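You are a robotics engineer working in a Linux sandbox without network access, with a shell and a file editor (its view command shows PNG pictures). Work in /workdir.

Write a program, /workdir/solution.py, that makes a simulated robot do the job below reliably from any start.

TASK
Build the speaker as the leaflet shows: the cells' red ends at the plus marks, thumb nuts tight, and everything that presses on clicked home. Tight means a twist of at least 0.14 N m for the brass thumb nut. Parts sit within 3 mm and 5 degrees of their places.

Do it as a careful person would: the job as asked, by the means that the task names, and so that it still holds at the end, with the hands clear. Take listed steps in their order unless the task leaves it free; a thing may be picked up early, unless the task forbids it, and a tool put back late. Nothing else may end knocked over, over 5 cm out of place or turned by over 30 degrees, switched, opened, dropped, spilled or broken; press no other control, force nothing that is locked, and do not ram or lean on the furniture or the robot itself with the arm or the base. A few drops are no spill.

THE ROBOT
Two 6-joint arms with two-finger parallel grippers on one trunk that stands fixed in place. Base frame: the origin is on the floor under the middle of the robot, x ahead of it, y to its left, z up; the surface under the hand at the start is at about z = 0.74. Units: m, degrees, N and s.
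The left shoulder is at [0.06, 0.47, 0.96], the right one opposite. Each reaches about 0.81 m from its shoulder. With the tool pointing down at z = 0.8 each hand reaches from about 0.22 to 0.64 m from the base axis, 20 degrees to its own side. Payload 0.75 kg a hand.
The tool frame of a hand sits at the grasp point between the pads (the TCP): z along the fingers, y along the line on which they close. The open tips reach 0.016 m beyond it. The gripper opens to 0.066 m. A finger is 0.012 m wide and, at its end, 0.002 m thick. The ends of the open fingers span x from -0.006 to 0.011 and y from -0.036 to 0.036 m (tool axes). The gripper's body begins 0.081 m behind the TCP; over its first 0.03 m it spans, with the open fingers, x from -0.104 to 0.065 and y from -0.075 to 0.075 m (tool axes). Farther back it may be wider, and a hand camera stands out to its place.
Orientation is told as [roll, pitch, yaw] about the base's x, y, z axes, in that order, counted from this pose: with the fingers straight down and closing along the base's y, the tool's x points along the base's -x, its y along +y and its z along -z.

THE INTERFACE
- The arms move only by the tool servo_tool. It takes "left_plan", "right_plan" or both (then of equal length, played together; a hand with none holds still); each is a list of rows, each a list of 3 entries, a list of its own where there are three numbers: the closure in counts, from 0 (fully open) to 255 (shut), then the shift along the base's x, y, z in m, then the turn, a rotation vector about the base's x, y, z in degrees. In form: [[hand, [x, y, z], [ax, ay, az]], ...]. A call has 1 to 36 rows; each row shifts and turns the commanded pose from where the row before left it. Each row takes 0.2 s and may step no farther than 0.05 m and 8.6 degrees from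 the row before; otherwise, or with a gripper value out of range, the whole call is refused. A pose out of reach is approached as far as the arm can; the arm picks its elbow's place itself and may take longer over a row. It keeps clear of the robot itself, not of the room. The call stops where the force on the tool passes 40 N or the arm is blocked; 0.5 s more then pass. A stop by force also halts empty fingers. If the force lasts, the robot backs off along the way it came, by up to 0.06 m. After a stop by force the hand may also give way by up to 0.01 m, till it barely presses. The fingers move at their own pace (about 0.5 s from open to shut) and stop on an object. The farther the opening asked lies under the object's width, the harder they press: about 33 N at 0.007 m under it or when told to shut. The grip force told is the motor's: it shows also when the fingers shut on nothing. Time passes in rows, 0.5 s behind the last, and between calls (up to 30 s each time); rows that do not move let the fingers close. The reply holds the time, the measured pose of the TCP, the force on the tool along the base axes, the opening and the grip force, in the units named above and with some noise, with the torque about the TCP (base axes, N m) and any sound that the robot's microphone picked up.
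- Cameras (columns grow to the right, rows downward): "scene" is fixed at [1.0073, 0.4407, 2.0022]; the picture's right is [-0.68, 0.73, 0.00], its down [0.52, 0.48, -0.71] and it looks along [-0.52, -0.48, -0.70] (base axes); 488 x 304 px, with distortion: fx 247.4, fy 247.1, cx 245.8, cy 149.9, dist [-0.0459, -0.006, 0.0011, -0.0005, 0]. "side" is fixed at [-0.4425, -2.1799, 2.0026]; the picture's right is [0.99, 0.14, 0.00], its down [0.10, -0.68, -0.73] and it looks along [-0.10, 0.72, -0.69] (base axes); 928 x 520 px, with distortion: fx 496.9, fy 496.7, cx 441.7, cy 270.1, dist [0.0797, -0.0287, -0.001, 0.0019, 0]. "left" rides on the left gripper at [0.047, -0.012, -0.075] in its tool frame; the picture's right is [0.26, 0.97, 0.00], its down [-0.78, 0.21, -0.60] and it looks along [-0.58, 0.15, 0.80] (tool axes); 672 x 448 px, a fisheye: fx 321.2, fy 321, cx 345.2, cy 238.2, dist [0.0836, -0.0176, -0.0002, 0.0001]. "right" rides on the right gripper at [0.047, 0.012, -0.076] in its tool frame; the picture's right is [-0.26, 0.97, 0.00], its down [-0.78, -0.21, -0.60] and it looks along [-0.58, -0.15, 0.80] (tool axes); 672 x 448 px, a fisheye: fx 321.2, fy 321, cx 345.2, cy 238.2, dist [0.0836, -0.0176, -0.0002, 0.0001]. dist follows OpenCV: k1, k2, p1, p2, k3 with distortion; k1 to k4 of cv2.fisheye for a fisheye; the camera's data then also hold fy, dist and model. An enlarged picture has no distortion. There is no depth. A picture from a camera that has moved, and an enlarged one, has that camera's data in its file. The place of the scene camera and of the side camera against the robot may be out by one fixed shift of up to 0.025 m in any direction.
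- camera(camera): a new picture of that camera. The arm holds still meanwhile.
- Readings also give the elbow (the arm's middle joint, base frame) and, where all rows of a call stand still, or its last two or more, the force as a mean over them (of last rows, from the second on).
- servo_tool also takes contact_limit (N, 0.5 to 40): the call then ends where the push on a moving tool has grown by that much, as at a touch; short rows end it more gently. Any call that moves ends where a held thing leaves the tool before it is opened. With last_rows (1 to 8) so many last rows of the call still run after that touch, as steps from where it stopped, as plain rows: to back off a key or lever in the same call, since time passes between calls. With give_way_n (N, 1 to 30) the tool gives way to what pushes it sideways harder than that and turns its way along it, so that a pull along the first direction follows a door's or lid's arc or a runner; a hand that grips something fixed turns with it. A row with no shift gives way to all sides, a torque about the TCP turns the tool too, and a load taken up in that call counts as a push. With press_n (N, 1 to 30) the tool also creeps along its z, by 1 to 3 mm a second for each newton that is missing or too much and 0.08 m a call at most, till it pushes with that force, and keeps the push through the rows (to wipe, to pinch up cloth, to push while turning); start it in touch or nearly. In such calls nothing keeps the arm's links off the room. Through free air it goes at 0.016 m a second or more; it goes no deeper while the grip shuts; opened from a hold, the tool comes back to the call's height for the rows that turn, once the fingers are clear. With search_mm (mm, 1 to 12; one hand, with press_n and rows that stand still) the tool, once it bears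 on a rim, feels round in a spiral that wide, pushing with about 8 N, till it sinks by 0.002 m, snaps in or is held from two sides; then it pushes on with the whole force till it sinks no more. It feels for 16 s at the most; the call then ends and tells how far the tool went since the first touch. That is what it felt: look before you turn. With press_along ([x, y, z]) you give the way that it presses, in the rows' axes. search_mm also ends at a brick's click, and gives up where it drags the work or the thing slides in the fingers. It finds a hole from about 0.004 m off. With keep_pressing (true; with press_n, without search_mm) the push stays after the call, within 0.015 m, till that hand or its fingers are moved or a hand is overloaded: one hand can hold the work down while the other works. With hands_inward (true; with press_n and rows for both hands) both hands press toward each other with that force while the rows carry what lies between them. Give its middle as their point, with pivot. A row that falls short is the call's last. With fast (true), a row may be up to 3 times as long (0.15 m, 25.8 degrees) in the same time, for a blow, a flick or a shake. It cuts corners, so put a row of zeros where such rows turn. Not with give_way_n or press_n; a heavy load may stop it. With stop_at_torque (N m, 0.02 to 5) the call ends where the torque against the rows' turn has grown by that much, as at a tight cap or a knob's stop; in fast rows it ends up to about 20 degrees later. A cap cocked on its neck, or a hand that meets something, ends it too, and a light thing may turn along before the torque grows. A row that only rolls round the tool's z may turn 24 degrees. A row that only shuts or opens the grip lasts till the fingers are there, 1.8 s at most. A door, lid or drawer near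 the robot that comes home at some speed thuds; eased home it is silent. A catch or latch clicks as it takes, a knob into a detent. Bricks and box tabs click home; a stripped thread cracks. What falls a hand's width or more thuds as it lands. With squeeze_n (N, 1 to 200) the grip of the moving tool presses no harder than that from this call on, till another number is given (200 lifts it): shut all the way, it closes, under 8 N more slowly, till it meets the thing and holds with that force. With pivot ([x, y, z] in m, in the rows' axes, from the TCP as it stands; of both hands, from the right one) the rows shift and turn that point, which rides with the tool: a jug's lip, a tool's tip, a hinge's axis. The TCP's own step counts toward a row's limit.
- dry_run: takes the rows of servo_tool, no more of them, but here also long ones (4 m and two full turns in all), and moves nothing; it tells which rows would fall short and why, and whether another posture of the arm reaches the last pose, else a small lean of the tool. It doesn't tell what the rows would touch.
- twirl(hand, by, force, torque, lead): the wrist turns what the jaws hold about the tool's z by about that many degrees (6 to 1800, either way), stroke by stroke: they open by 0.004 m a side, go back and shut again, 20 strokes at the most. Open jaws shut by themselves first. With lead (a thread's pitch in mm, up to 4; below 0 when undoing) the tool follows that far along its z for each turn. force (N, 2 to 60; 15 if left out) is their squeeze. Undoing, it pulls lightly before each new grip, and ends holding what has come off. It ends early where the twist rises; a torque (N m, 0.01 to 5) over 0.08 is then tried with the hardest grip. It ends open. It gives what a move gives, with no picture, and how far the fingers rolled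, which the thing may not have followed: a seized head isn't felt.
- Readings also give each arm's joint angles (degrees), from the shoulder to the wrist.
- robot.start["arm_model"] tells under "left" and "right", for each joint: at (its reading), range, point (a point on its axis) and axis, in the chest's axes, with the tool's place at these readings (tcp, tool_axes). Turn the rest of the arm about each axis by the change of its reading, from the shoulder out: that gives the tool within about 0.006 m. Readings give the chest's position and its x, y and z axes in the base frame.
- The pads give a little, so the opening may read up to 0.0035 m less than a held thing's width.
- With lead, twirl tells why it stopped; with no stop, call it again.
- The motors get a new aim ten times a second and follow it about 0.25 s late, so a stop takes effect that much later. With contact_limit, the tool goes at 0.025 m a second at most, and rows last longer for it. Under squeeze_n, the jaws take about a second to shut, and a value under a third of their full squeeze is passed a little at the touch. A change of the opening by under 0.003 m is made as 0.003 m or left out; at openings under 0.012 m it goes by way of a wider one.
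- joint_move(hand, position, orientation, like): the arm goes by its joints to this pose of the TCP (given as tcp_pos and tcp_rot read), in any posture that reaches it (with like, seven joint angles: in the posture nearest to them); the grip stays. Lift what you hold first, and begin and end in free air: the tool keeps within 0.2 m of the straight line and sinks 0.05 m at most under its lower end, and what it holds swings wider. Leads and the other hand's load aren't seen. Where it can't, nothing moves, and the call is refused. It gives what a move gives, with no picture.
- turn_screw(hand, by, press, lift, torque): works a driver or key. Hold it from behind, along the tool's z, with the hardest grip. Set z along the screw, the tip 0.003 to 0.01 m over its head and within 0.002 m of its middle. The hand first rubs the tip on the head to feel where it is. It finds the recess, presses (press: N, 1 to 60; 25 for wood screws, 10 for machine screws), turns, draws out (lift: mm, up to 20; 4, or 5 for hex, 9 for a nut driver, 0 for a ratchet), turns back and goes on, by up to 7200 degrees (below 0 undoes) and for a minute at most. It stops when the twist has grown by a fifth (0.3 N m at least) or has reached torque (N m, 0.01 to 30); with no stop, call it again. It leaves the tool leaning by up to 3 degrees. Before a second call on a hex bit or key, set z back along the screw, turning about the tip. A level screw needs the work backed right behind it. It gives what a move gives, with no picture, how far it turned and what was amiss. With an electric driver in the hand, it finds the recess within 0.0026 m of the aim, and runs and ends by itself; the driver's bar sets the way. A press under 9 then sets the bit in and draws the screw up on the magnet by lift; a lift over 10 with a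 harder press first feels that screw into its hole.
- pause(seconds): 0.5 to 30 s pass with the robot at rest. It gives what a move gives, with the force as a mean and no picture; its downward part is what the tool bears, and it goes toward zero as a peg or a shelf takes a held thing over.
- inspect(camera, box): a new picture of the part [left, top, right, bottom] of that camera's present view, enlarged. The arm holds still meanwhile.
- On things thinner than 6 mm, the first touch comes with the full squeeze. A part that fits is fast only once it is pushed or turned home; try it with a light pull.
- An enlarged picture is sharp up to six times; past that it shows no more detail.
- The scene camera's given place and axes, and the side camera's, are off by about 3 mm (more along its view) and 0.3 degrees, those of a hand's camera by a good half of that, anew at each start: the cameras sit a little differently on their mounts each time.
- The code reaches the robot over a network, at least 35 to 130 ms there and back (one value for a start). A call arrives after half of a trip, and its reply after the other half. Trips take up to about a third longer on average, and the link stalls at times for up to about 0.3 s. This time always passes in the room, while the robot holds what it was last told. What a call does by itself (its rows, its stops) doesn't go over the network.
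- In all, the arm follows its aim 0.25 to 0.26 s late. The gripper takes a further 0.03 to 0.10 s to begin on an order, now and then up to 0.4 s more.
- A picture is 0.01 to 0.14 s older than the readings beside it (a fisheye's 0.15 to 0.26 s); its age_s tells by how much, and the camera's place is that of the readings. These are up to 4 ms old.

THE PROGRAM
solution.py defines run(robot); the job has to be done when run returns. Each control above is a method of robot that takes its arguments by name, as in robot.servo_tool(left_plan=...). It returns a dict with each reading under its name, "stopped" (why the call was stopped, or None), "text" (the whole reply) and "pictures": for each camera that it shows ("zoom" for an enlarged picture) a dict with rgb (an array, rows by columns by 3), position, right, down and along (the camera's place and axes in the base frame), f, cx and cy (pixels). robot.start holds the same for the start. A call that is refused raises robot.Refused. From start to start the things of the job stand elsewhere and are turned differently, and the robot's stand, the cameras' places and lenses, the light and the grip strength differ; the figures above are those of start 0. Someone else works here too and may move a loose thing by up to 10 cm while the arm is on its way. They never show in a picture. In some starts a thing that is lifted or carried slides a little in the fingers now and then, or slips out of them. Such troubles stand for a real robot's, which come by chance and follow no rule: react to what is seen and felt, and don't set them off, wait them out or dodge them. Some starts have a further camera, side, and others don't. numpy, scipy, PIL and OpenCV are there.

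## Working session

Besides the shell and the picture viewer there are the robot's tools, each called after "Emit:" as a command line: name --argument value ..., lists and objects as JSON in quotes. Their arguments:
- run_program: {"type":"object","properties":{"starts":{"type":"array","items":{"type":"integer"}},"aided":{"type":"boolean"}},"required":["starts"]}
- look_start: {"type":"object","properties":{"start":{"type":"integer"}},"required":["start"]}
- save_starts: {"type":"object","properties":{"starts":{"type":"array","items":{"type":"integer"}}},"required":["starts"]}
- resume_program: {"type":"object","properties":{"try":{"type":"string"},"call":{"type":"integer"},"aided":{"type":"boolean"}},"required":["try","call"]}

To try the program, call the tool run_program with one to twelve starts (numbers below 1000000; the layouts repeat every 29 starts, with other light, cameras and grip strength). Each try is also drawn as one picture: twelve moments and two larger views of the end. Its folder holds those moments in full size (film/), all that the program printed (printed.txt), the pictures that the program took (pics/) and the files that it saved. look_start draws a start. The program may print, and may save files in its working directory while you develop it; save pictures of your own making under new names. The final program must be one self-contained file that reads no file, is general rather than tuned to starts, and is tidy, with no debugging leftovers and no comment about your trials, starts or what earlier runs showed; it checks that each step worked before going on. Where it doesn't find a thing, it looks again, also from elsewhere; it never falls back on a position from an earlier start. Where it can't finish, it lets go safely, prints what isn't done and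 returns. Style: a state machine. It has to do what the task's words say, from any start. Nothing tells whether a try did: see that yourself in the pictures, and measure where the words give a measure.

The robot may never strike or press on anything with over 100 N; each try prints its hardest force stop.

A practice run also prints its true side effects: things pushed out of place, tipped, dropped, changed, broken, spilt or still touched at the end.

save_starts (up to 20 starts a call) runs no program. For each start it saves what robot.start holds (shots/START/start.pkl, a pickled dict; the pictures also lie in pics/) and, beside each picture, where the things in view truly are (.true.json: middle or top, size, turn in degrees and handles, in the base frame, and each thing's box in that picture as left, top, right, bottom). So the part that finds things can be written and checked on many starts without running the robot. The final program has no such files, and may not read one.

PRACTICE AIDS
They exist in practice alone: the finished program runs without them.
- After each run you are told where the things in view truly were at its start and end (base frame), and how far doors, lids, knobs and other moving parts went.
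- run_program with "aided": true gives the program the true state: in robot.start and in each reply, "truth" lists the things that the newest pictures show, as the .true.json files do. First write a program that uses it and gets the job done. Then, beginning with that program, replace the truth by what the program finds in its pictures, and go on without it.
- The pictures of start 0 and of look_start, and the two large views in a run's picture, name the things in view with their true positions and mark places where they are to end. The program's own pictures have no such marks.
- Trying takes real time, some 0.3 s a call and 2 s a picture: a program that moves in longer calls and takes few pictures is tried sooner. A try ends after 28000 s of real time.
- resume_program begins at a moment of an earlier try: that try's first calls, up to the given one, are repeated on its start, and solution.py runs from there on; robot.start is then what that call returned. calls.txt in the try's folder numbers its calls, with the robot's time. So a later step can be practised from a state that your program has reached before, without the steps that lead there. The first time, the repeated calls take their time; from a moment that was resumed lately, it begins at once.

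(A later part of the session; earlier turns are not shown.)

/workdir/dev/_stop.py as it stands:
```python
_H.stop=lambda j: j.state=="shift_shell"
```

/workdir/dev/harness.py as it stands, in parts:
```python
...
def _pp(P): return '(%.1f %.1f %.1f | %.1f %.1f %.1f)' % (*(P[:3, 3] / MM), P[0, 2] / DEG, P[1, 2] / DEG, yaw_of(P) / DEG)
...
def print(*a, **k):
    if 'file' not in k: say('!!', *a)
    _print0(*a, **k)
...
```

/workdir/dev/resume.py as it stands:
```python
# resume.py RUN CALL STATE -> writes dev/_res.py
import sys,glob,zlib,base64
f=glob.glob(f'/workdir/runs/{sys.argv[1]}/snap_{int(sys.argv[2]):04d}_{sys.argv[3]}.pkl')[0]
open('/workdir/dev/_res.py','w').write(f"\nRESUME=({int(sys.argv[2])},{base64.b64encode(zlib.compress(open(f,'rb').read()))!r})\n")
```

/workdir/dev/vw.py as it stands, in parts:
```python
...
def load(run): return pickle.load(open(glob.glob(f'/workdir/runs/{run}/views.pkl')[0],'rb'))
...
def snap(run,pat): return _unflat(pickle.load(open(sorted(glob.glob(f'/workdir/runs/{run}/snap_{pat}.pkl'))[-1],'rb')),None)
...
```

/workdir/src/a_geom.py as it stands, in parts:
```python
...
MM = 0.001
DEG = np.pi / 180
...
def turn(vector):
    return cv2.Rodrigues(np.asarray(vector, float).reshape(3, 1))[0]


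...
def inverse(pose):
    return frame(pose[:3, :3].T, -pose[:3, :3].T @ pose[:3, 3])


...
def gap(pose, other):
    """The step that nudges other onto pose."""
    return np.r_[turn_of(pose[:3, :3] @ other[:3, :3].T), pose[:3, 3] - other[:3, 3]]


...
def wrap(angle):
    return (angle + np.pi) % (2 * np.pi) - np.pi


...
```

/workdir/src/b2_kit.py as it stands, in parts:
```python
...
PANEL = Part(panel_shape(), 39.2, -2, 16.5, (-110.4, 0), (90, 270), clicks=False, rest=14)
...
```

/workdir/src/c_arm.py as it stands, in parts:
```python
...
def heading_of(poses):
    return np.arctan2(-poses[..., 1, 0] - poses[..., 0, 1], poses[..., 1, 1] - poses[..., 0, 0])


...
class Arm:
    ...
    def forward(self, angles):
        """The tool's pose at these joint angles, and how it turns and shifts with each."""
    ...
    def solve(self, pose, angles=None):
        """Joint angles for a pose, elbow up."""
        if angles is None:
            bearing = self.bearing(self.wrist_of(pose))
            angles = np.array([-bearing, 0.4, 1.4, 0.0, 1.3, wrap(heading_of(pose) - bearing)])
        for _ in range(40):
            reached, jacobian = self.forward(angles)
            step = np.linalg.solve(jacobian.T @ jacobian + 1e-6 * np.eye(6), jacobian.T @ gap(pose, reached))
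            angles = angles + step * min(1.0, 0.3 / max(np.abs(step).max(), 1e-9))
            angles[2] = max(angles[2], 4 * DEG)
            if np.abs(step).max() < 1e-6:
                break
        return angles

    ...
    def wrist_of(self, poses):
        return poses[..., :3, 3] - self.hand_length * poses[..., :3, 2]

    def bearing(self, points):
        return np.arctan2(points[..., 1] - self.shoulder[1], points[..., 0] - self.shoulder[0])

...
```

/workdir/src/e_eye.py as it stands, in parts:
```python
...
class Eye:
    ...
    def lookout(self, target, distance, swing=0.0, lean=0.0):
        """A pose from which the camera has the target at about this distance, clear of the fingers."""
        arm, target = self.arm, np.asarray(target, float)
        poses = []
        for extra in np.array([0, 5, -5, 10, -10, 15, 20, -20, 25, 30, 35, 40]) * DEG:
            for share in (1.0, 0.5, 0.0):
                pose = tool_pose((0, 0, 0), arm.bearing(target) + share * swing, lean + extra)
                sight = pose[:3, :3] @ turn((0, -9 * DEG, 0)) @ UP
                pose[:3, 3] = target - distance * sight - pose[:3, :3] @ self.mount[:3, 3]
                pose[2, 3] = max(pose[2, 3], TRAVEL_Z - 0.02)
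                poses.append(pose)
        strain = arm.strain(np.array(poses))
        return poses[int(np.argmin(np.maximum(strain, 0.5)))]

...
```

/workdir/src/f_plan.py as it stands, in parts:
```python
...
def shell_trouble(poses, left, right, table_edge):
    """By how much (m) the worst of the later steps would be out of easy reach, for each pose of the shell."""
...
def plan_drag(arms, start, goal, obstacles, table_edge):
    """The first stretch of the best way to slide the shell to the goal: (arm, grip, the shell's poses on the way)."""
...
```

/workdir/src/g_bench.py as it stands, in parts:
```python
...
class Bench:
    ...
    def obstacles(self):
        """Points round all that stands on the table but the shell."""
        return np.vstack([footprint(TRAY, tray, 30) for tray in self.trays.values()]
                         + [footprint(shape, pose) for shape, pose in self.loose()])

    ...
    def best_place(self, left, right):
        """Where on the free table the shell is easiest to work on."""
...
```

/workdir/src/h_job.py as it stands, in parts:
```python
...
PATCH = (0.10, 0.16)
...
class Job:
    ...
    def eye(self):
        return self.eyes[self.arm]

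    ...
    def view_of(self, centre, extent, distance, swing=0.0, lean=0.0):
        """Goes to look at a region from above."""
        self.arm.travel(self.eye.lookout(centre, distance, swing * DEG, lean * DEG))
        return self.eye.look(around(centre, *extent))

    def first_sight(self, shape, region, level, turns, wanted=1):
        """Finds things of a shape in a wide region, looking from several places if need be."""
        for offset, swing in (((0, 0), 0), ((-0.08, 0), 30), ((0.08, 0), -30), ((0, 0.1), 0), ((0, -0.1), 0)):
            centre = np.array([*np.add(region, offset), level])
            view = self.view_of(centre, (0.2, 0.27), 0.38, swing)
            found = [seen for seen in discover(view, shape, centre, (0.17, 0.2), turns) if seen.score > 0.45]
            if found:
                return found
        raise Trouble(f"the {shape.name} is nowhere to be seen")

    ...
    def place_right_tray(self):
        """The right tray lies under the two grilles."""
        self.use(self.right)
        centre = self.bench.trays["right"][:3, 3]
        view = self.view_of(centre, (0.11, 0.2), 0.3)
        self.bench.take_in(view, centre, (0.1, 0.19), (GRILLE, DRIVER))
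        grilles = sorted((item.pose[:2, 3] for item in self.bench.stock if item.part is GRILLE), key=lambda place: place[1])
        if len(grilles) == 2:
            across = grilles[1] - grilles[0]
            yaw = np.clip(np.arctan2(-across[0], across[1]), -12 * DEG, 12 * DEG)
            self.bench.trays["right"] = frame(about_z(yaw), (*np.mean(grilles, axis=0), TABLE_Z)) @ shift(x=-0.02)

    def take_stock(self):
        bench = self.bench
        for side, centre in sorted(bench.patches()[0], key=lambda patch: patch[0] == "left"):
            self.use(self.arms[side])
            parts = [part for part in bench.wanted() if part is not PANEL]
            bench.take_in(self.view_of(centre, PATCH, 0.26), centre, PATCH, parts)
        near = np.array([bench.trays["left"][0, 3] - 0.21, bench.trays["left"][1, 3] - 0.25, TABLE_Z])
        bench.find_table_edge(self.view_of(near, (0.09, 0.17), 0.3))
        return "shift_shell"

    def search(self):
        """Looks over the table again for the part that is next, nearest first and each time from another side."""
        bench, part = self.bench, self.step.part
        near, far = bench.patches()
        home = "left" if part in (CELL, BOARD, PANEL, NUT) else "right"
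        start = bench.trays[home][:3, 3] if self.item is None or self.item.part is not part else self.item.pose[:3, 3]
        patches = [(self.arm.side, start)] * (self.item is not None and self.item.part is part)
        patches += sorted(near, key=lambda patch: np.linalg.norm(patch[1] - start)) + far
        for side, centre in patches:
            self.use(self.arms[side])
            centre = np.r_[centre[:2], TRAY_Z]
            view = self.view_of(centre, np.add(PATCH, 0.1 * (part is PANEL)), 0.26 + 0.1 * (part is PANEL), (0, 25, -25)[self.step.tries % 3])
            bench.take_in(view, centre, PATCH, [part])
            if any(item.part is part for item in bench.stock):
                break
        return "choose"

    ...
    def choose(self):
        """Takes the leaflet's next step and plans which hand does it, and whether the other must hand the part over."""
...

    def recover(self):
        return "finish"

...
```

```bash
cd /workdir
grep -v "^  [0-9]* t" runs/017_start0/log.txt | cut -c1-230; tail -4 runs/017_start17/log.txt | cut -c1-400;  tail -4 runs/017_start25/log.txt | cut -c1-400
```

```text
STATE prepare call 0 step -1 None left t0 real0
 view 0 left call 4 (348.5 436.0 991.7 | 0.2 0.4 123.9)
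 view 1 right call 6 (350.3 -439.9 987.6 | -0.2 -0.0 10.0)
STATE survey call 6 step -1 None left t6 real11
 view 2 left call 8 (525.5 301.7 1050.7 | 3.7 -1.6 -24.0)
   dis front panel s0.95 a0.95 sh0.69 t1.00 (637.3 166.2 762.2 | -2.4 2.1 -94.0) 
   dis front panel s0.94 a0.94 sh0.69 t1.00 (637.6 166.2 761.5 | -2.6 1.6 -93.8) 
 view 3 left call 10 (587.9 204.1 970.5 | 13.1 -6.9 -28.0)
   dis front panel s0.94 a0.94 sh0.97 t1.00 (625.4 167.3 762.6 | 0.2 3.7 -94.1) 
   dis front panel s0.29 a0.29 sh0.96 t1.00 (627.0 169.8 759.1 | -1.2 -2.5 -86.9) 
   cal left [ 0.   -0.04  0.4  -3.01  0.95 -0.75 -0.05  0.3   0.1 ] [-0.05  0.02  0.01] mount [-3.18 -0.33  1.26] ['(626.1 191.1 758.0 | 0.0 0.0 -94.6)']
 view 4 left call 12 (584.9 193.1 930.6 | 13.9 6.6 31.8)
   dis front panel s0.95 a0.95 sh1.00 t1.00 (626.9 191.5 757.5 | -1.6 0.4 -95.0) 
   dis front panel s0.95 a0.95 sh1.00 t1.00 (626.9 191.5 757.7 | -1.4 0.6 -95.1) 
   cal left [ 0.   -0.02  0.23 -2.67  1.62 -1.87 -0.14  0.21 -0.08] [-0.19  0.09  0.01] mount [-3.18 -0.33  1.26] ['(622.2 191.7 758.0 | 0.0 0.0 -95.8)']
 view 5 left call 14 (609.4 213.6 899.2 | 9.5 -6.1 -38.9)
   dis front panel s0.94 a0.94 sh0.93 t1.00 (622.0 191.7 757.7 | -0.2 0.3 -95.7) 
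   dis front panel s0.43 a0.43 sh0.93 t1.00 (620.8 191.0 758.4 | 1.3 -0.2 -98.8) 
   cal left [ 0.    0.06  0.3  -2.67  1.7  -1.9  -0.36  0.16 -0.08] [-0.21  0.11  0.01] mount [-3.18 -0.33  1.26] ['(621.5 192.1 758.0 | 0.0 0.0 -95.8)']
 view 6 left call 16 (437.1 57.0 1020.4 | 9.3 -10.2 -46.4)
   dis shell s0.82 a0.82 sh0.97 t1.00 (513.6 -124.5 740.3 | -0.1 -0.4 151.6) 
   dis shell s0.68 a0.68 sh0.97 t1.00 (512.5 -125.0 740.8 | 0.3 0.4 149.3) 
 view 7 left call 18 (454.5 -26.7 965.4 | 17.4 -23.4 -54.3)
   dis shell s0.82 a0.82 sh1.00 t1.00 (510.8 -123.5 741.7 | -0.0 -0.1 151.7) 
   dis shell s0.63 a0.63 sh1.00 t1.00 (511.9 -125.0 739.4 | -1.9 1.8 153.6) 
   cal left [ 0.   -0.56  0.07 -2.62  1.61 -1.99  0.49  1.49  0.05] [-0.24  0.09  0.  ] mount [-3.18 -0.33  1.26] ['(621.0 192.2 758.0 | 0.0 0.0 -95.9)', '(509.9 -122.4 740.0 | 0.0 0.0 151.6)']
 view 8 left call 20 (470.0 -48.2 920.3 | 17.5 -22.7 -52.4)
   dis shell s0.80 a0.80 sh1.00 t1.00 (509.8 -123.0 740.3 | 0.2 0.1 151.5) 
   dis shell s0.51 a0.51 sh1.00 t0.93 (510.0 -121.9 740.4 | 1.5 2.2 147.1) 
   cal left [ 0.   -0.58 -0.13 -2.6   1.64 -2.27  0.66  1.63  0.17] [-0.22  0.08  0.01] mount [-3.18 -0.33  1.26] ['(621.3 191.8 758.0 | 0.0 0.0 -96.1)', '(510.0 -123.1 740.0 | 0.0 0.0 151.3)']
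 view 9 left call 22 (479.7 -60.7 896.2 | 18.4 -24.1 -52.7)
   dis shell s0.86 a0.86 sh0.94 t1.00 (509.9 -123.0 740.0 | 0.2 0.1 151.3) 
   dis shell s0.74 a0.74 sh0.95 t1.00 (510.0 -122.8 739.9 | -1.0 -0.7 152.2) 
   cal left [ 0.   -0.63 -0.08 -2.6   1.63 -2.41  0.7   1.61 -0.02] [-0.21  0.08  0.01] mount [-3.18 -0.33  1.26] ['(621.2 191.8 758.0 | 0.0 0.0 -96.3)', '(509.9 -123.0 740.0 | 0.0 0.0 151.2)']
 view 10 right call 26 (478.8 -353.4 1042.1 | -0.5 0.7 -127.4)
   dis grille s0.86 a0.86 sh1.00 t1.00 (552.3 -454.1 735.0 | 0.6 -1.5 -0.0) 
   dis grille s0.75 a0.75 sh1.00 t1.00 (553.2 -334.0 742.3 | 0.6 -1.2 -0.0) 
 view 11 right call 28 (554.5 -471.2 960.9 | -0.1 -0.3 148.9)
   dis grille s0.89 a0.89 sh1.00 t1.00 (554.7 -462.7 744.1 | -2.1 -2.7 -0.1) 
   cal right [ 0.   -0.18  0.44 -1.58  1.38 -0.01 -0.24  0.36 -0.  ] [ 0.02  0.02 -0.  ] mount [3.5  0.3  0.12] ['(541.4 -474.2 744.0 | 0.0 0.0 0.1)']
 view 12 right call 30 (559.4 -473.5 923.7 | -0.4 1.6 162.3)
   dis grille s0.98 a0.98 sh1.00 t1.00 (542.1 -476.7 744.7 | 0.6 -1.3 0.1) 
   cal right [ 0.   -0.2   0.28 -2.8   1.2   0.91  0.18  0.18  0.01] [ 0.1  -0.14  0.02] mount [3.5  0.3  0.12] ['(544.6 -483.9 744.0 | 0.0 0.0 -0.6)']
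 view 13 right call 32 (528.2 -481.0 893.4 | 6.6 -10.2 -67.4)
   dis grille s0.98 a0.98 sh1.00 t1.00 (544.8 -484.5 743.3 | 0.9 -0.2 -0.6) 
   cal right [ 0.   -0.17  0.07 -2.96  0.83  0.92  0.39  0.05 -0.17] [ 0.1  -0.15  0.03] mount [3.5  0.3  0.12] ['(548.8 -484.9 744.0 | 0.0 0.0 -0.6)']
 view 14 right call 34 (502.7 -139.7 987.4 | 2.5 3.6 72.8)
   dis shell s0.87 a0.87 sh1.00 t1.00 (508.1 -141.8 743.1 | 0.3 -0.6 150.5) 
   dis shell s0.49 a0.49 sh1.00 t1.00 (509.7 -140.4 741.6 | -0.8 -2.1 152.5) 
   cal right [ 0.   -1.14 -0.53 -3.04  1.01  0.61  2.99  0.58  0.19] [ 0.17 -0.18  0.04] mount [3.5  0.3  0.12] ['(549.9 -485.7 744.0 | 0.0 0.0 -0.3)', '(508.7 -142.6 740.0 | 0.0 0.0 150.7)']
 view 15 right call 36 (521.3 -151.8 939.8 | -0.3 5.8 104.5)
   dis shell s0.86 a0.86 sh0.95 t1.00 (508.3 -142.9 740.1 | 0.3 -0.8 150.8) 
   dis shell s0.59 a0.59 sh0.96 t1.00 (508.6 -143.4 742.5 | 0.7 0.4 152.8) 
   cal right [ 0.   -1.19 -0.46 -3.14  1.04  0.83  2.98  0.62  0.31] [ 0.19 -0.15  0.05] mount [3.5  0.3  0.12] ['(549.2 -486.5 744.0 | 0.0 0.0 -0.5)', '(508.4 -143.9 740.0 | 0.0 0.0 150.5)']
 view 16 right call 38 (494.7 -153.1 908.1 | 11.2 -3.9 -29.8)
   dis shell s0.84 a0.84 sh0.96 t1.00 (508.1 -143.9 741.1 | 0.6 0.1 150.2) 
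   dis shell s0.49 a0.49 sh0.96 t1.00 (508.4 -144.1 739.4 | 0.4 1.2 147.1) 
   cal right [ 0.   -1.48 -0.33 -3.26  0.83  1.31  3.2   1.33  0.29] [ 0.15 -0.17  0.06] mount [3.5  0.3  0.12] ['(548.7 -487.0 744.0 | 0.0 0.0 -0.9)', '(508.4 -144.5 740.0 | 0.0 0.0 149.9)']
   cal left [ 0.91 -0.63 -0.08 -2.6   1.63 -2.41  0.7   1.61 -0.03] [-0.21  0.08  0.01] mount [-3.18 -0.33  1.26] ['(616.7 183.0 758.0 | 0.0 0.0 -97.2)', '(500.4 -130.1 740.0 | 0.0 0.0 150.3)']
   cal right [ 1.38 -1.48 -0.31 -3.26  0.83  1.31  3.21  1.29  0.3 ] [ 0.15 -0.17  0.06] mount [3.5  0.3  0.12] ['(549.0 -475.2 744.0 | 0.0 0.0 0.4)', '(500.4 -133.8 740.0 | 0.0 0.0 151.3)']
 view 17 right call 41 (555.5 -485.7 954.6 | -0.6 0.0 -0.6)
   spot grille s0.95 (549.7 -355.9 743.3 | -0.0 0.0 0.0) 
   spot grille s1.00 (548.9 -475.4 743.0 | -0.1 -0.0 -0.0) 
   spot driver s0.68 (545.5 -363.6 741.2 | -0.1 0.1 0.0) 
   spot driver s0.71 (545.4 -477.1 741.6 | 0.0 0.0 0.0) 
   spot driver s0.80 (633.9 -476.1 742.2 | 0.1 0.0 0.0) 
 shell (500.4 -130.1 740.0 | 0.0 0.0 150.3) edge None trays ['(522.4 194.9 740.0 | 0.0 0.0 -7.2)', '(529.3 -415.5 740.0 | 0.0 0.0 -0.4)']
  stock front panel 1.00 (616.7 183.0 758.0 | 0.0 0.0 -97.2)
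  stock grille 0.95 (549.7 -355.9 743.3 | -0.0 0.0 0.0)
  stock grille 1.00 (548.9 -475.4 743.0 | -0.1 -0.0 -0.0)
  stock driver 0.80 (633.9 -476.1 742.2 | 0.1 0.0 0.0)
STATE take_stock call 41 step -1 None right t64 real93
 view 18 right call 43 (471.7 -421.6 922.5 | -0.2 0.0 -12.8)
   spot driver s0.97 (535.2 -466.7 750.1 | -0.1 0.0 0.0) 
   spot driver s0.97 (537.7 -361.1 747.3 | -0.3 0.0 0.0) 
   spot grille s0.95 (550.8 -473.4 745.2 | -0.1 0.0 -0.0) 
   spot grille s0.99 (551.7 -353.7 745.5 | -0.1 -0.1 0.0) 
   spot tweeter s0.96 (464.3 -361.3 741.3 | -0.1 -0.0 -0.0) 
   spot tweeter s0.57 (481.2 -479.7 742.8 | 0.0 -0.0 -0.0) 
   spot volume knob s0.62 (463.5 -362.2 743.4 | -0.0 -0.0 0.0) 
   spot volume knob s0.66 (483.0 -482.2 744.4 | -0.0 0.0 0.0) 
   spot volume knob s0.77 (485.1 -413.0 743.1 | -0.0 -0.0 0.0) 
   spot green cap s0.88 (430.5 -468.0 743.2 | 0.0 0.0 0.0) 
   spot white cap s0.90 (459.7 -305.8 744.2 | 0.1 -0.1 -0.0) 
   spot white cap s0.58 (478.5 -413.6 743.5 | 0.0 0.0 -0.0) 
   spot orange cap s0.93 (430.9 -412.4 743.9 | -0.1 -0.0 -0.0) 
 view 19 right call 45 (605.9 -430.0 916.4 | -0.6 -0.0 4.6)
   spot driver s0.92 (550.5 -364.5 747.8 | 0.0 -0.1 0.0) 
   spot driver s0.91 (549.7 -469.4 747.9 | 0.0 0.2 0.0) 
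   spot driver s0.87 (634.0 -476.8 740.9 | 0.0 -0.1 -0.0) 
   spot driver s0.87 (635.0 -356.8 740.8 | -0.0 0.1 0.0) 
   spot grille s0.92 (549.8 -356.4 742.4 | 0.0 0.0 -0.0) 
   spot grille s0.90 (548.9 -475.8 742.5 | 0.0 0.1 0.0) 
   spot tweeter s0.57 (638.4 -356.3 743.9 | 0.0 0.0 -0.0) 
   spot tweeter s0.58 (628.7 -338.1 743.2 | 0.0 -0.0 0.0) 
   spot volume knob s0.62 (650.3 -490.8 744.2 | -0.0 -0.1 -0.0) 
 view 20 right call 47 (462.2 -214.5 921.8 | 0.1 0.2 84.3)
   spot driver s0.90 (537.5 -338.8 748.9 | -0.2 0.1 0.0) 
   spot grille s1.00 (553.6 -352.5 744.8 | 0.0 -0.1 -0.0) 
   spot tweeter s0.95 (466.4 -361.9 741.2 | -0.1 0.0 -0.0) 
   spot white cap s0.95 (461.3 -304.8 745.1 | 0.0 -0.0 0.0) 
   spot white cap s0.58 (467.1 -363.3 743.3 | -0.0 -0.1 0.0) 
 view 21 right call 49 (591.7 -235.5 918.3 | 8.7 4.1 25.4)
   spot driver s0.98 (549.8 -342.8 746.6 | 0.1 0.1 -0.0) 
   spot driver s0.89 (638.0 -357.0 740.0 | 0.1 -0.0 0.0) 
   spot grille s0.98 (552.6 -355.6 742.1 | 0.1 0.0 0.0) 
 view 22 left call 53 (472.1 210.7 921.2 | -0.4 0.5 -72.2)
   spot cell s0.85 (532.0 127.0 752.6 | 0.0 0.0 82.8) 
   spot amplifier board s0.80 (413.2 342.4 752.0 | -0.1 0.3 20.7) 
   spot thumb nut s0.90 (434.3 237.2 742.3 | -0.0 -0.0 0.0) 
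   spot thumb nut s0.90 (441.5 295.2 741.9 | -0.0 0.1 0.0) 
   spot thumb nut s0.84 (427.0 179.1 741.9 | 0.0 0.1 0.0) 
   spot thumb nut s0.91 (419.7 121.3 742.5 | 0.1 0.0 0.0) 
   spot tweeter s0.55 (544.2 133.7 744.5 | -0.1 -0.0 -0.0) 
   spot white cap s0.56 (443.6 336.9 744.6 | 0.1 -0.0 -0.0) 
   spot white cap s0.57 (397.9 316.4 743.4 | -0.1 -0.0 0.0) 
   spot white cap s0.58 (419.8 328.5 743.3 | 0.0 -0.1 -0.0) 
 view 23 left call 55 (417.9 -25.0 907.5 | 11.0 -16.2 -56.8)
 view 24 left call 57 (548.4 3.3 892.9 | 23.4 -23.5 -45.4)
 view 25 left call 59 (313.5 -32.2 966.4 | 2.4 -4.7 -61.4)
 shell (500.4 -130.1 740.0 | 0.0 0.0 150.3) edge 0.31268887187683037 trays ['(522.4 194.9 740.0 | 0.0 0.0 -7.2)', '(529.3 -415.5 740.0 | 0.0 0.0 -0.4)']
  stock front panel 1.00 (616.7 183.0 758.0 | 0.0 0.0 -97.2)
  stock grille 1.00 (548.9 -475.4 743.0 | -0.1 -0.0 -0.0)
  stock tweeter 0.96 (464.3 -361.3 741.3 | -0.1 -0.0 -0.0)
  stock volume knob 0.77 (485.1 -413.0 743.1 | -0.0 -0.0 0.0)
  stock green cap 0.88 (430.5 -468.0 743.2 | 0.0 0.0 0.0)
  stock orange cap 0.93 (430.9 -412.4 743.9 | -0.1 -0.0 -0.0)
  stock driver 0.87 (634.0 -476.8 740.9 | 0.0 -0.1 -0.0)
  stock grille 1.00 (553.6 -352.5 744.8 | 0.0 -0.1 -0.0)
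  stock white cap 0.95 (461.3 -304.8 745.1 | 0.0 -0.0 0.0)
  stock driver 0.89 (638.0 -357.0 740.0 | 0.1 -0.0 0.0)
  stock cell 0.85 (532.0 127.0 752.6 | 0.0 0.0 82.8)
  stock amplifier board 0.80 (413.2 342.4 752.0 | -0.1 0.3 20.7)
  stock thumb nut 0.90 (434.3 237.2 742.3 | -0.0 -0.0 0.0)
  stock thumb nut 0.90 (441.5 295.2 741.9 | -0.0 0.1 0.0)
  stock thumb nut 0.84 (427.0 179.1 741.9 | 0.0 0.1 0.0)
  stock thumb nut 0.91 (419.7 121.3 742.5 | 0.1 0.0 0.0)
  stock tweeter 0.55 (544.2 133.7 744.5 | -0.1 -0.0 -0.0)
STATE shift_shell call 59 step -1 None left t101 real146
!! Not done: cell, cell, amplifier board, front panel, thumb nut, thumb nut, thumb nut, thumb nut, driver, driver, grille, grille, tweeter, tweeter, volume knob, green cap, white cap, orange cap
!! calls 59 pics 26 sim 101 real 146
 shell None edge None trays []
STATE recover call 37 step -1 None right t62 real87
!! Not done: cell, cell, amplifier board, front panel, thumb nut, thumb nut, thumb nut, thumb nut, driver, driver, grille, grille, tweeter, tweeter, volume knob, green cap, white cap, orange cap
!! calls 37 pics 15 sim 62 real 87
 shell None edge None trays []
STATE recover call 38 step -1 None right t63 real88
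!! Not done: cell, cell, amplifier board, front panel, thumb nut, thumb nut, thumb nut, thumb nut, driver, driver, grille, grille, tweeter, tweeter, volume knob, green cap, white cap, orange cap
!! calls 38 pics 15 sim 63 real 88
```

```bash
cd /workdir; for s in 17 25; do grep -B7 "falls short" runs/017_start$s/log.txt | cut -c1-330; done; for s in 3 6 8 10 19; do echo == $s; grep -E "^ shell|cal " runs/017_start$s/log.txt | tail -4 | sed -n '1,2p;4p' | cut -c1-200; awk '/STATE take_stock/{f=1} f&&/stock /{printf "%s %s %s %s %s %s; ", $2,$3,$4,$5,$6,$7}' runs/017_start$s/log.txt; echo; done; timeout 100 python3 dev/vw.py 017_start0 "[0,1,18,19,22,25]" 500 3
```

```text
 view 14 right call 34 (416.1 -75.2 984.2 | 1.9 4.2 82.2)
   dis shell s0.83 a0.83 sh0.90 t1.00 (412.3 -51.6 739.0 | 0.1 0.2 70.3) 
   dis shell s0.43 a0.43 sh0.90 t0.82 (411.2 -53.6 743.3 | -1.2 1.1 66.6) 
   cal right [ 0.    0.1   0.53  1.93  1.08  1.08 -0.68 -0.04 -0.06] [-0.04 -0.2  -0.  ] mount [ 1.75 -1.89 -2.07] ['(501.5 -321.7 744.0 | 0.0 0.0 -1.4)', '(412.6 -51.0 740.0 | 0.0 0.0 70.3)']
  35 t60 servo r n36 d[  9.8  16.2 -42.8] -> p[432.8 -66.1 958.3] F[-11.9 -12.5  -3.3] T[ 0.1  -0.22  0.01] o66.1 g0 right hand out of reach, approached as far as the arm can: row 24 (row 24: joint 6 at its end (1 is at the shoulder); short by 0.002 m and 8.0 degrees) / right joints allow a turn about the tool's z of: [0.0, -350
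  36 t61 servo r n7 d[ 1.2  1.8 -4.7] -> p[433.3 -66.3 958.2] F[-2.8 -2.4 -0.2] T[-0.12 -0.02 -0.01] o66.1 g0 right hand out of reach, approached as far as the arm can: row 1 (row 1: joint 6 at its end (1 is at the shoulder); short by 0.002 m and 8.0 degrees) / right joints allow a turn about the tool's z of: [0.0, -350.0]
  37 t62 servo r n20 d[-3.3 10.6 -9. ] -> p[434.2 -66.7 958.2] F[0.  0.6 2.2] T[-0.2   0.05  0.  ] o66.1 g0 right hand out of reach, approached as far as the arm can: row 1 (row 1: joint 6 at its end (1 is at the shoulder); short by 0.002 m and 8.0 degrees) / right joints allow a turn about the tool's z of: [0.0, -350.0]
!! survey: the right arm falls short of a pose
 view 14 right call 35 (421.9 -103.8 983.7 | -1.2 -0.3 -22.2)
   dis shell s0.80 a0.80 sh1.00 t1.00 (412.6 -106.4 739.1 | 0.6 0.4 149.7) 
   dis shell s0.46 a0.47 sh1.00 t0.67 (395.5 -97.1 739.1 | 0.6 1.3 149.7) 
   cal right [ 0.    0.2   0.07 -2.19  0.13 -0.13 -0.22  0.41 -0.41] [-0.16 -0.07 -0.03] mount [-2.96 -2.    0.24] ['(440.1 -446.6 744.0 | 0.0 0.0 0.8)', '(413.4 -105.8 740.0 | 0.0 0.0 149.8)']
  36 t61 servo r n36 d[  3.1   2.2 -43.8] -> p[420.4 -96.5 961.2] F[-2.9 -3.4  0.9] T[-0.08 -0.07  0.01] o66.0 g0 right hand out of reach, approached as far as the arm can: row 23 (row 23: joint 6 at its end (1 is at the shoulder); short by 0.002 m and 5.0 degrees) / right joints allow a turn about the tool's z of: [0.0, -350.0]
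  37 t62 servo r n7 d[ 0.5  0.3 -4.9] -> p[420.9 -97.  961.1] F[-5.8 -5.1  0.4] T[ 0.02 -0.11  0.04] o66.0 g0 right hand out of reach, approached as far as the arm can: row 1 (row 1: joint 6 at its end (1 is at the shoulder); short by 0.001 m and 8.0 degrees) / right joints allow a turn about the tool's z of: [0.0, -350.0]
  38 t63 servo r n21 d[-1.3  3.6 -9.9] -> p[421.3 -97.6 960.9] F[-4.7 -4.6 -0.8] T[-0.03 -0.1  -0.01] o66.0 g0 right hand out of reach, approached as far as the arm can: row 1 (row 1: joint 6 at its end (1 is at the shoulder); short by 0.001 m and 8.0 degrees) / right joints allow a turn about the tool's z of: [0.0, -350.0]
!! survey: the right arm falls short of a pose
== 3
   cal left [-2.58 -0.95 -0.48  3.53  1.49  2.52  1.82  1.16  0.47] [-0.03 -0.28 -0.06] mount [ 1.26 -0.2  -3.21] ['(559.7 319.1 758.0 | 0.0 0.0 -92.6)', '(451.2 58.8 740.0 | 0.0 0.0 172.7)']
   cal right [ 0.39  1.04 -1.17 -0.32 -1.96  0.24 -0.12 -1.16 -1.8 ] [-0.17  0.17 -0.01] mount [-2.7  -1.19  1.85] ['(505.9 -381.6 744.0 | 0.0 0.0 0.3)', '(451.7 55.3 740.0 | 0.0 0.0 173.6)']
 shell (451.2 58.8 740.0 | 0.0 0.0 172.7) edge 0.27582698880388257 trays ['(464.8 323.4 740.0 | 0.0 0.0 -2.6)', '(488.2 -321.3 740.0 | 0.0 0.0 -3.5)']
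take_stock call 39 step -1 None; front panel 1.00 (559.7 319.1 758.0; grille 1.00 (504.5 -382.1 743.6 |; tweeter 0.91 (437.5 -387.3 741.0 |; tweeter 0.64 (413.4 -169.9 744.1 |; volume knob 0.82 (441.7 -316.9 743.4; green cap 0.92 (385.4 -369.1 743.3; white cap 0.91 (440.6 -235.1 744.2; orange cap 0.87 (388.9 -313.4 742.9; driver 0.88 (589.3 -387.2 741.5 |; driver 0.63 (592.8 -270.5 745.2 |; grille 0.97 (510.1 -260.4 743.7 |; cell 0.58 (468.4 249.5 752.8 |; cell 0.90 (432.9 250.6 753.0 |; amplifier board 0.87 (435.8 400.4 755.4; thumb nut 0.89 (374.6 351.3 742.4; thumb nut 0.90 (377.2 409.9 742.7; thumb nut 0.81 (371.9 292.4 742.1; thumb nut 0.86 (369.2 233.9 742.7; 
== 6
   cal left [-1.2  -1.21 -0.5   0.9   2.89 -2.7   1.78  2.09  0.76] [-0.06 -0.    0.04] mount [-0.7  -0.09  4.78] ['(649.1 229.6 758.0 | 0.0 0.0 -88.8)', '(603.9 -78.7 740.0 | 0.0 0.0 136.1)']
   cal right [ 0.94  0.52 -0.81  0.26 -0.4  -2.85  0.37 -0.3  -1.91] [-0.01  0.14 -0.03] mount [ 0.06 -0.21  0.56] ['(574.1 -430.5 744.0 | 0.0 0.0 3.8)', '(604.1 -78.6 740.0 | 0.0 0.0 136.0)']
 shell (603.9 -78.7 740.0 | 0.0 0.0 -43.9) edge 0.36742165224043943 trays ['(554.1 227.7 740.0 | 0.0 0.0 1.2)', '(556.0 -370.6 740.0 | 0.0 0.0 -1.8)']
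take_stock call 40 step -1 None; front panel 1.00 (649.1 229.6 758.0; grille 1.00 (574.0 -430.9 743.0 |; tweeter 0.89 (506.7 -439.3 740.9 |; tweeter 0.97 (519.6 -257.0 740.7 |; volume knob 0.75 (508.3 -370.2 743.5; green cap 0.93 (453.7 -422.7 742.5; white cap 0.87 (438.7 -314.5 744.3; orange cap 0.95 (456.0 -367.3 744.0; driver 0.90 (659.5 -433.6 741.4 |; driver 0.91 (663.2 -313.6 741.7 |; grille 0.98 (576.3 -310.6 743.7 |; cell 0.58 (570.0 158.4 752.4 |; cell 0.59 (523.7 161.0 753.9 |; amplifier board 0.86 (445.3 359.2 753.4; thumb nut 0.84 (462.4 195.9 743.5; thumb nut 1.00 (461.3 254.6 743.7; thumb nut 0.88 (460.2 313.1 743.6; thumb nut 0.94 (463.4 137.0 743.2; 
== 8
   cal left [ 1.75 -1.51 -2.1  -1.19 -5.38 -2.77  3.12  2.93  1.  ] [0.32 0.55 0.1 ] mount [0.98 0.99 2.22] ['(631.6 327.2 758.0 | 0.0 0.0 -83.7)', '(486.8 -2.8 740.0 | 0.0 0.0 -0.2)']
   cal right [-3.4   0.34 -0.23  2.88  1.54  3.37 -0.59  1.29  0.06] [-0.12  0.15  0.06] mount [-1.37  1.06  0.58] ['(564.1 -227.1 744.0 | 0.0 0.0 -6.6)', '(486.1 -5.4 740.0 | 0.0 0.0 0.2)']
 shell (486.8 -2.8 740.0 | 0.0 0.0 -0.2) edge 0.3342225563715683 trays ['(537.2 316.8 740.0 | 0.0 0.0 6.3)', '(542.9 -286.3 740.0 | 0.0 0.0 -0.9)']
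take_stock call 41 step -1 None; front panel 1.00 (631.6 327.2 758.0; driver 0.92 (646.4 -347.7 744.2 |; tweeter 0.87 (495.2 -355.0 740.3 |; volume knob 0.66 (495.8 -284.1 743.3; green cap 0.93 (442.3 -339.4 741.9; white cap 0.97 (484.2 -197.9 743.2; orange cap 0.68 (443.4 -284.0 743.2; grille 1.00 (561.8 -347.5 743.4 |; grille 0.95 (563.7 -228.0 743.2 |; tweeter 0.83 (417.4 -159.7 741.3 |; driver 0.91 (650.1 -229.3 743.0 |; cell 0.60 (561.9 246.5 753.3 |; cell 0.60 (513.5 241.9 753.1 |; amplifier board 0.83 (405.5 373.9 754.5; thumb nut 0.90 (449.5 274.4 742.9; thumb nut 0.93 (456.0 216.0 743.3; thumb nut 0.70 (443.6 332.0 743.0; 
== 10
   cal left [-0.36 -1.02 -0.75  1.17  0.84 -0.12  1.88  2.39  0.25] [-0.02  0.02 -0.01] mount [-1.07  0.4   0.03] ['(600.1 379.0 758.0 | 0.0 0.0 -89.2)', '(555.8 93.3 740.0 | 0.0 0.0 148.6)']
   cal right [-0.44 -0.06 -0.02  1.37  1.15 -1.41  0.26  0.13 -1.13] [ 0.07 -0.23  0.02] mount [ 1.2   2.44 -0.09] ['(525.8 -216.8 744.0 | 0.0 0.0 1.1)', '(555.8 94.3 740.0 | 0.0 0.0 148.3)']
 shell (555.8 93.3 740.0 | 0.0 0.0 148.6) edge 0.3182270120888039 trays ['(505.1 377.6 740.0 | 0.0 0.0 0.8)', '(505.6 -276.1 740.0 | 0.0 0.0 -0.4)']
take_stock call 40 step -1 None; front panel 1.00 (600.1 379.0 758.0; grille 1.00 (526.1 -216.4 744.9 |; driver 0.85 (611.0 -217.2 745.2 |; tweeter 0.98 (458.1 -347.4 741.2 |; volume knob 0.73 (458.5 -278.3 743.6; green cap 0.68 (405.2 -331.8 742.9; white cap 0.97 (422.9 -202.5 743.4; orange cap 0.68 (406.0 -276.4 743.0; grille 0.97 (525.1 -336.1 743.7 |; tweeter 0.91 (502.3 -121.1 737.4 |; cell 0.67 (474.1 307.6 753.2 |; cell 0.75 (513.9 309.0 752.7 |; amplifier board 0.85 (400.0 462.7 757.3; thumb nut 0.93 (413.8 346.1 742.8; thumb nut 0.85 (413.1 404.6 742.8; thumb nut 0.88 (414.6 287.7 743.3; 
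== 19
   cal left [-0.04 -1.11 -0.57 -0.08 -1.45 -3.18  2.77  0.63 -0.36] [-0.12 -0.18  0.06] mount [ 3.26  0.41 -5.02] ['(506.2 328.2 758.0 | 0.0 0.0 -85.1)', '(478.9 -9.4 740.0 | 0.0 0.0 92.5)']
   cal right [ 0.32  0.1  -0.07 -2.59 -0.83 -0.02  0.16  0.37 -0.7 ] [-0.25 -0.15 -0.05] mount [ 0.   -0.39 -0.18] ['(461.3 -383.8 744.0 | 0.0 0.0 1.1)', '(478.9 -15.3 740.0 | 0.0 0.0 94.2)']
 shell (478.9 -9.4 740.0 | 0.0 0.0 -87.5) edge 0.22755704807725802 trays ['(411.5 320.1 740.0 | 0.0 0.0 4.9)', '(440.1 -324.9 740.0 | 0.0 0.0 1.2)']
take_stock call 39 step -1 None; front panel 1.00 (506.2 328.2 758.0; grille 1.00 (461.3 -384.3 742.7 |; driver 0.81 (545.4 -382.9 744.6 |; tweeter 0.91 (396.2 -394.4 740.2 |; volume knob 0.67 (394.4 -323.2 743.7; green cap 0.89 (342.4 -380.6 741.8; white cap 0.92 (347.9 -247.9 744.3; tweeter 0.95 (405.8 -227.4 740.2 |; driver 0.87 (548.3 -262.9 743.3 |; grille 1.00 (463.3 -263.7 744.1 |; orange cap 0.78 (543.4 -130.5 743.9; cell 0.66 (435.6 247.0 752.8 |; cell 0.70 (389.1 246.8 753.7 |; amplifier board 0.83 (316.0 396.0 758.7; thumb nut 0.90 (323.2 277.3 743.8; thumb nut 0.94 (318.2 335.8 743.0; thumb nut 0.93 (328.3 218.7 744.0; 
```

View /tmp/a.png

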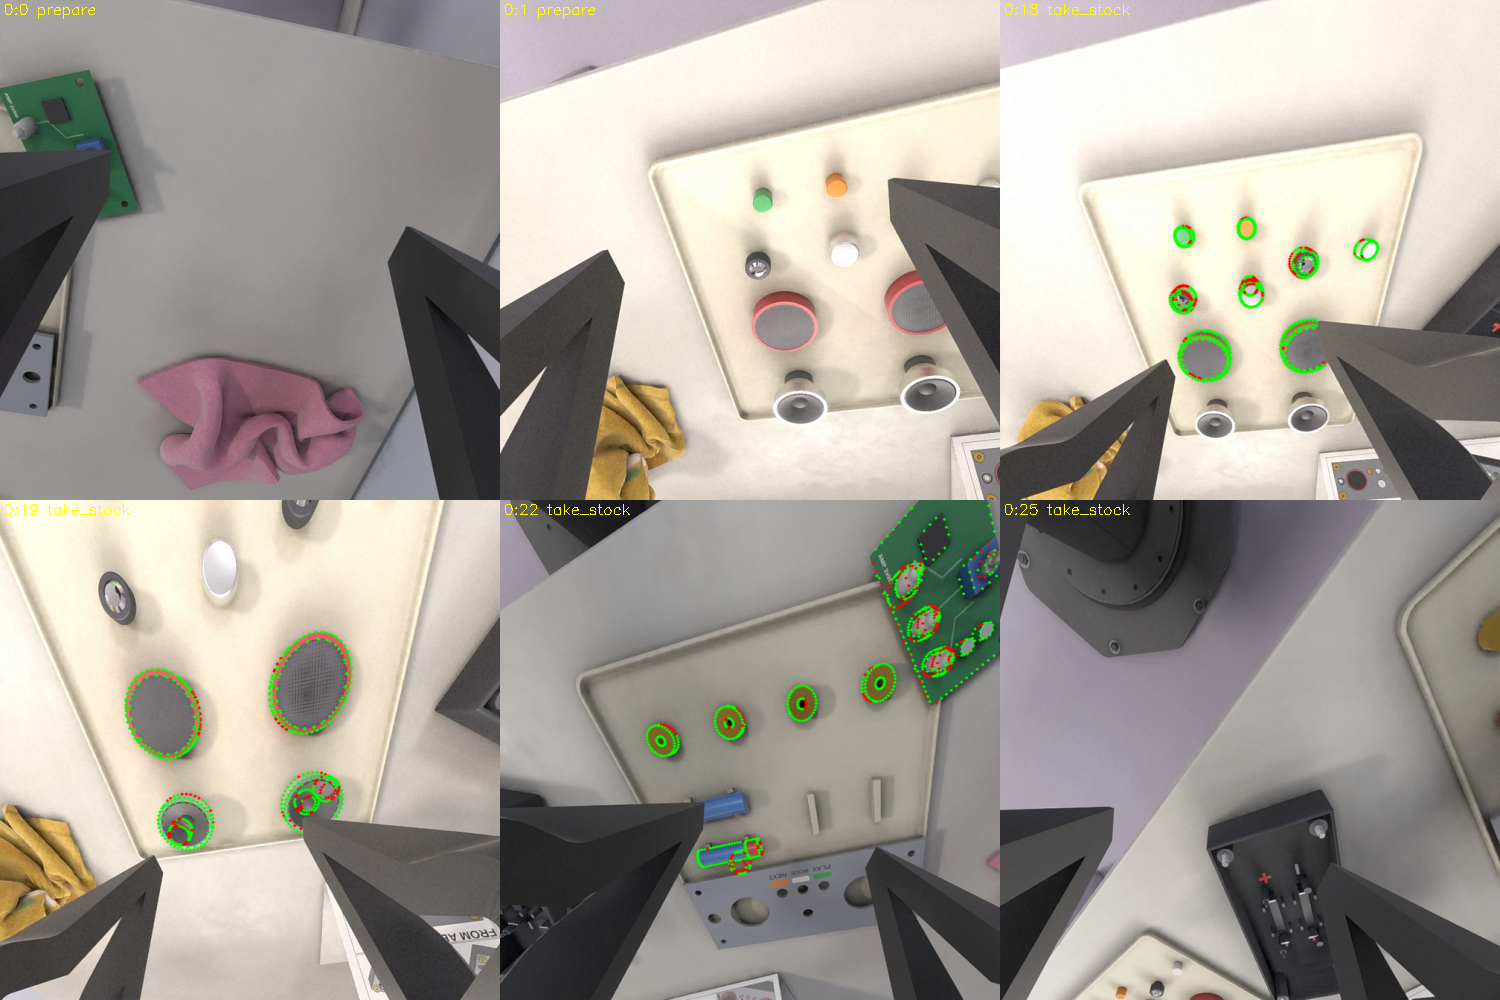

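```bash
cd /workdir; cat > /tmp/t.py <<'E'
import sys,pickle,time; sys.path.insert(0,'/workdir/dev')
from vw import *
j=snap('017_start17','*recover'); a=j.right; e=j.eyes[a]
V=load('017_start17'); a.joints=V[14]['joints']; print(a.joints/DEG)
P=e.lookout((.4126,-.051,.77),.25,45*DEG,0); print(heading_of(P)/DEG,a.solve(P)/DEG, a.model_angles/DEG)
b=a.bearing(a.wrist_of(P)); q=np.array([-b,.4,1.4,0,1.3,wrap(heading_of(P)-b)])
for i in range(8):
    r,J=a.forward(q); s=np.linalg.solve(J.T@J+1e-6*np.eye(6),J.T@gap(P,r)); print(q/DEG,gap(P,r)); q=q+s*min(1,.3/abs(s).max())
print(a.axes)
E
timeout 100 python3 /tmp/t.py
```

```text
[47.41 34.01 54.3  -0.48 85.9  -3.  ]
94.91846820369683 [ 47.34  40.25  52.04   3.67  84.38 312.12] [ 26.39 -10.2  111.    -0.03  79.92  26.22]
[-47.34  22.92  80.21   0.    74.48  47.58] [ 0.05  0.09 -2.97  0.04  0.76 -0.01]
[-42.31  15.92  91.39  -0.87  70.68  64.77] [ 0.04  0.08 -2.76  0.05  0.71 -0.  ]
[-36.74  10.5   99.49  -1.6   68.6   81.96] [ 0.04  0.07 -2.56  0.05  0.66 -0.  ]
[-30.63   6.26 105.47  -2.09  67.65  99.15] [ 0.04  0.06 -2.37  0.05  0.61 -0.  ]
[-24.03   3.04 109.78  -2.28  67.47 116.33] [ 0.04  0.05 -2.19  0.05  0.56 -0.  ]
[-17.02   0.79 112.65  -2.13  67.77 133.52] [ 0.03  0.05 -2.01  0.05  0.52 -0.  ]
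[ -9.69  -0.48 114.22  -1.62  68.32 150.71] [ 0.03  0.04 -1.84  0.04  0.47 -0.  ]
[ -2.19  -0.76 114.57  -0.79  68.93 167.9 ] [ 0.03  0.03 -1.66  0.04  0.43 -0.  ]
[[ 0.    0.    1.  ]
 [-0.44  0.9   0.  ]
 [-0.44  0.9   0.  ]
 [ 0.88  0.44 -0.19]
 [-0.44  0.9  -0.  ]
 [-0.01 -0.01 -1.  ]]
```

```bash
cd /workdir; cat > dev/sub.py <<'E'
def sub(f,a,b):
    f='/workdir/src/'+f if '/' not in f else f
    s=open(f).read(); assert s.count(a)>=1,(f,a[:60]); open(f,'w').write(s.replace(a,b,1))
def block(f,start,end,new):
    f='/workdir/src/'+f if '/' not in f else f
    s=open(f).read(); i=s.index(start); j=s.index(end,i+1) if end else len(s); open(f,'w').write(s[:i]+new+s[j:])
E
cd dev; python3 - <<'E'
from sub import *
sub('c_arm.py','angles = np.array([-bearing, 0.4, 1.4, 0.0, 1.3, wrap(heading_of(pose) - bearing)])','senses = np.sign(self.axes[:, 2])\n            angles = np.array([senses[0] * bearing, 0.4, 1.4, 0.0, 1.3, senses[5] * wrap(heading_of(pose) - bearing)])')
sub('e_eye.py','turn((0, -9 * DEG, 0))','turn((0, -6 * DEG, 0))')
sub('h_job.py','''    def first_sight(''','''    def view_patch(self, centre, extent=PATCH, distance=0.28, heading=0.0):
        return self.view_of(centre, extent, distance, heading - self.arm.bearing(centre) / DEG)

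    def first_sight(''')
sub('h_job.py','view = self.view_of(centre, (0.2, 0.27), 0.38, swing)','view = self.view_patch(centre, (0.2, 0.27), 0.38, swing)')
sub('h_job.py','view = self.view_of(centre, (0.11, 0.2), 0.3)','view = self.view_patch(centre, (0.11, 0.2), 0.3)')
sub('h_job.py','self.view_of(centre, PATCH, 0.26)','self.view_patch(centre)')
sub('h_job.py','view = self.view_of(centre, np.add(PATCH, 0.1 * (part is PANEL)), 0.26 + 0.1 * (part is PANEL), (0, 25, -25)[self.step.tries % 3])','view = self.view_patch(centre, np.add(PATCH, 0.1 * (part is PANEL)), 0.28 + 0.1 * (part is PANEL), (0, 25, -25)[self.step.tries % 3])')
sub('h_job.py','''    def recover(self):
        return "finish"''','''    def recover(self):
        return "finish"''')
E
cd ..; echo '_H.stop=lambda j: j.state=="choose" and j.bench.steps[4].done' > dev/_stop.py; ./build.sh 1500 dev/harness.py dev/_stop.py
cat > /tmp/t.py <<'E'
import sys,pickle,time; sys.path.insert(0,'/workdir/dev')
from vw import *
for s in(0,3,6,8,10,19):
    j=snap(f'017_start{s}','*shift_shell'); b=j.bench; t=time.time(); g=b.best_place(j.left,j.right); t1=time.time()
    p=plan_drag([j.left,j.right],b.shell,g,b.obstacles(),b.table_edge)
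    print(s,_pp(b.shell),_pp(g),shell_trouble(np.array([b.shell,g]),j.left,j.right,b.table_edge)/MM,p and (p[0].side,_pp(p[1]),len(p[2]),_pp(p[2][-1])),'%.1f %.1f'%(t1-t,time.time()-t1))
    b.shell=g; j.use=lambda a:setattr(j,'arm',a); out=[];t=time.time()
    for k in range(24):
        try: r=j.choose()
        except Trouble as e: out.append(str(e)); r='x'
        if r=='finish': break
        if r=='pick':
            out.append('%s %s%.0f%s'%(j.step.part.name[-4:],j.arm.side[0],np.arccos(min(1,-j.grip[2,2]))/DEG,'' if j.spot is None else '>'+str(np.round((inverse(g)@j.spot)[:3,3]/MM))))
            if j.spot is None: b.stock.remove(j.item); j.step.done=True
            else: j.item.pose=j.spot
        else: j.step.done=True; out.append('-')
    print('   ',', '.join(out),'%.1f'%(time.time()-t))
E
timeout 300 python3 /tmp/t.py
```

```text
1765 solution.pyTraceback (most recent call last):
  File "/tmp/t.py", line 6, in <module>
    print(s,_pp(b.shell),_pp(g),shell_trouble(np.array([b.shell,g]),j.left,j.right,b.table_edge)/MM,p and (p[0].side,_pp(p[1]),len(p[2]),_pp(p[2][-1])),'%.1f %.1f'%(t1-t,time.time()-t1))
            ^^^
NameError: name '_pp' is not defined
```

```bash
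cd /workdir; echo "__all__=[k for k in globals() if not k.startswith('__')]" >> dev/vw.py; timeout 300 python3 /tmp/t.py
```

```text
0 (500.4 -130.1 740.0 | 0.0 0.0 150.3) (370.7 -70.3 740.0 | 0.0 0.0 -90.0) [275.28   6.69] ('right', '(-3.0 53.6 43.4 | 0.0 0.0 0.0)', 29, '(370.7 -70.3 740.0 | 0.0 0.0 -90.0)') 0.9 0.1
    no hand reaches both the cell and its place, -, cell l27, oard l17, anel l12,  nut l0,  nut l0,  nut l0>[-85. -42.  47.],  nut r0,  nut l0>[-85. -42.  47.],  nut r0, iver r6, iver r6, ille r0, ille r0, eter l6, eter r0, knob r0,  cap r0,  cap r0,  cap r0 1.8
3 (451.2 58.8 740.0 | 0.0 0.0 172.7) (333.8 -0.9 740.0 | 0.0 0.0 -90.0) [114.63 -66.91] ('right', '(42.0 53.6 43.4 | 0.0 0.0 0.0)', 24, '(333.8 -0.9 740.0 | 0.0 0.0 -90.0)') 0.9 0.1
    cell l0, cell l0, oard l8, anel l0,  nut l0,  nut l0,  nut l0>[ 42. -42.  47.],  nut r0,  nut l0>[ 42. -42.  47.],  nut r0, iver r12, iver r0, ille r12, ille r0, eter r22, eter r0, knob r0,  cap r0,  cap r0,  cap r0 1.7
6 (603.9 -78.7 740.0 | 0.0 0.0 -43.9) (425.4 -49.4 740.0 | 0.0 0.0 -90.0) [168.43  19.68] ('right', '(-128.6 -1.7 45.5 | 0.0 23.3 90.0)', 11, '(504.7 -62.5 740.0 | 0.0 0.0 -69.5)') 0.9 0.1
    cell l22, cell l17, oard l27, anel l12,  nut l0,  nut l0,  nut l6>[-42. -42.  47.],  nut r0,  nut l6>[-42. -42.  47.],  nut r0, iver r12, iver r17, ille r12, ille r0, eter r22, eter r0, knob r6,  cap r0,  cap r0,  cap r0 1.2
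8 (486.8 -2.8 740.0 | 0.0 0.0 -0.2) (392.2 -4.8 740.0 | 0.0 0.0 -90.0) [123.96 -35.89] ('right', '(-3.0 -53.6 43.4 | 0.0 0.0 0.0)', 29, '(392.2 -4.8 740.0 | 0.0 0.0 -90.0)') 0.8 0.1
    cell l6, cell l0, oard l12, anel l0,  nut l0,  nut l0,  nut l6>[ 42. -42.  47.],  nut r0, -, iver r17, iver r17, ille r17, ille r0, eter r6>[-42. -42.  47.], eter l0, eter r0, knob r6,  cap r6,  cap r0,  cap r0 2.8
10 (555.8 93.3 740.0 | 0.0 0.0 148.6) (376.2 0.8 740.0 | 0.0 0.0 -90.0) [169.68 -43.61] ('left', '(42.0 -53.6 43.4 | 0.0 0.0 0.0)', 29, '(388.2 7.0 740.0 | 0.0 0.0 -98.1)') 0.8 0.1
    cell l6, cell l0, oard l8, anel l0,  nut l0,  nut l0,  nut l6>[ 42. -42.  47.],  nut r0, -, iver r17, -, ille r17, ille r0, eter r6>[ 42. -42.  47.], eter l6, eter r0, knob r6,  cap r6,  cap r0,  cap r0 2.8
19 (478.9 -9.4 740.0 | 0.0 0.0 -87.5) (285.6 -4.4 740.0 | 0.0 0.0 -90.0) [ 22.18 -91.72] ('right', '(-3.0 -53.6 43.4 | 0.0 0.0 0.0)', 18, '(285.6 -4.4 740.0 | 0.0 0.0 -90.0)') 0.9 0.1
    cell l0, cell l0, oard l0, anel l0,  nut l0,  nut l0,  nut l0>[ -4. 102.   0.],  nut r0, -, iver r6, iver r0, ille r6, ille r0, eter r17, eter r0, knob r0,  cap r0,  cap r0,  cap r6 1.2
```

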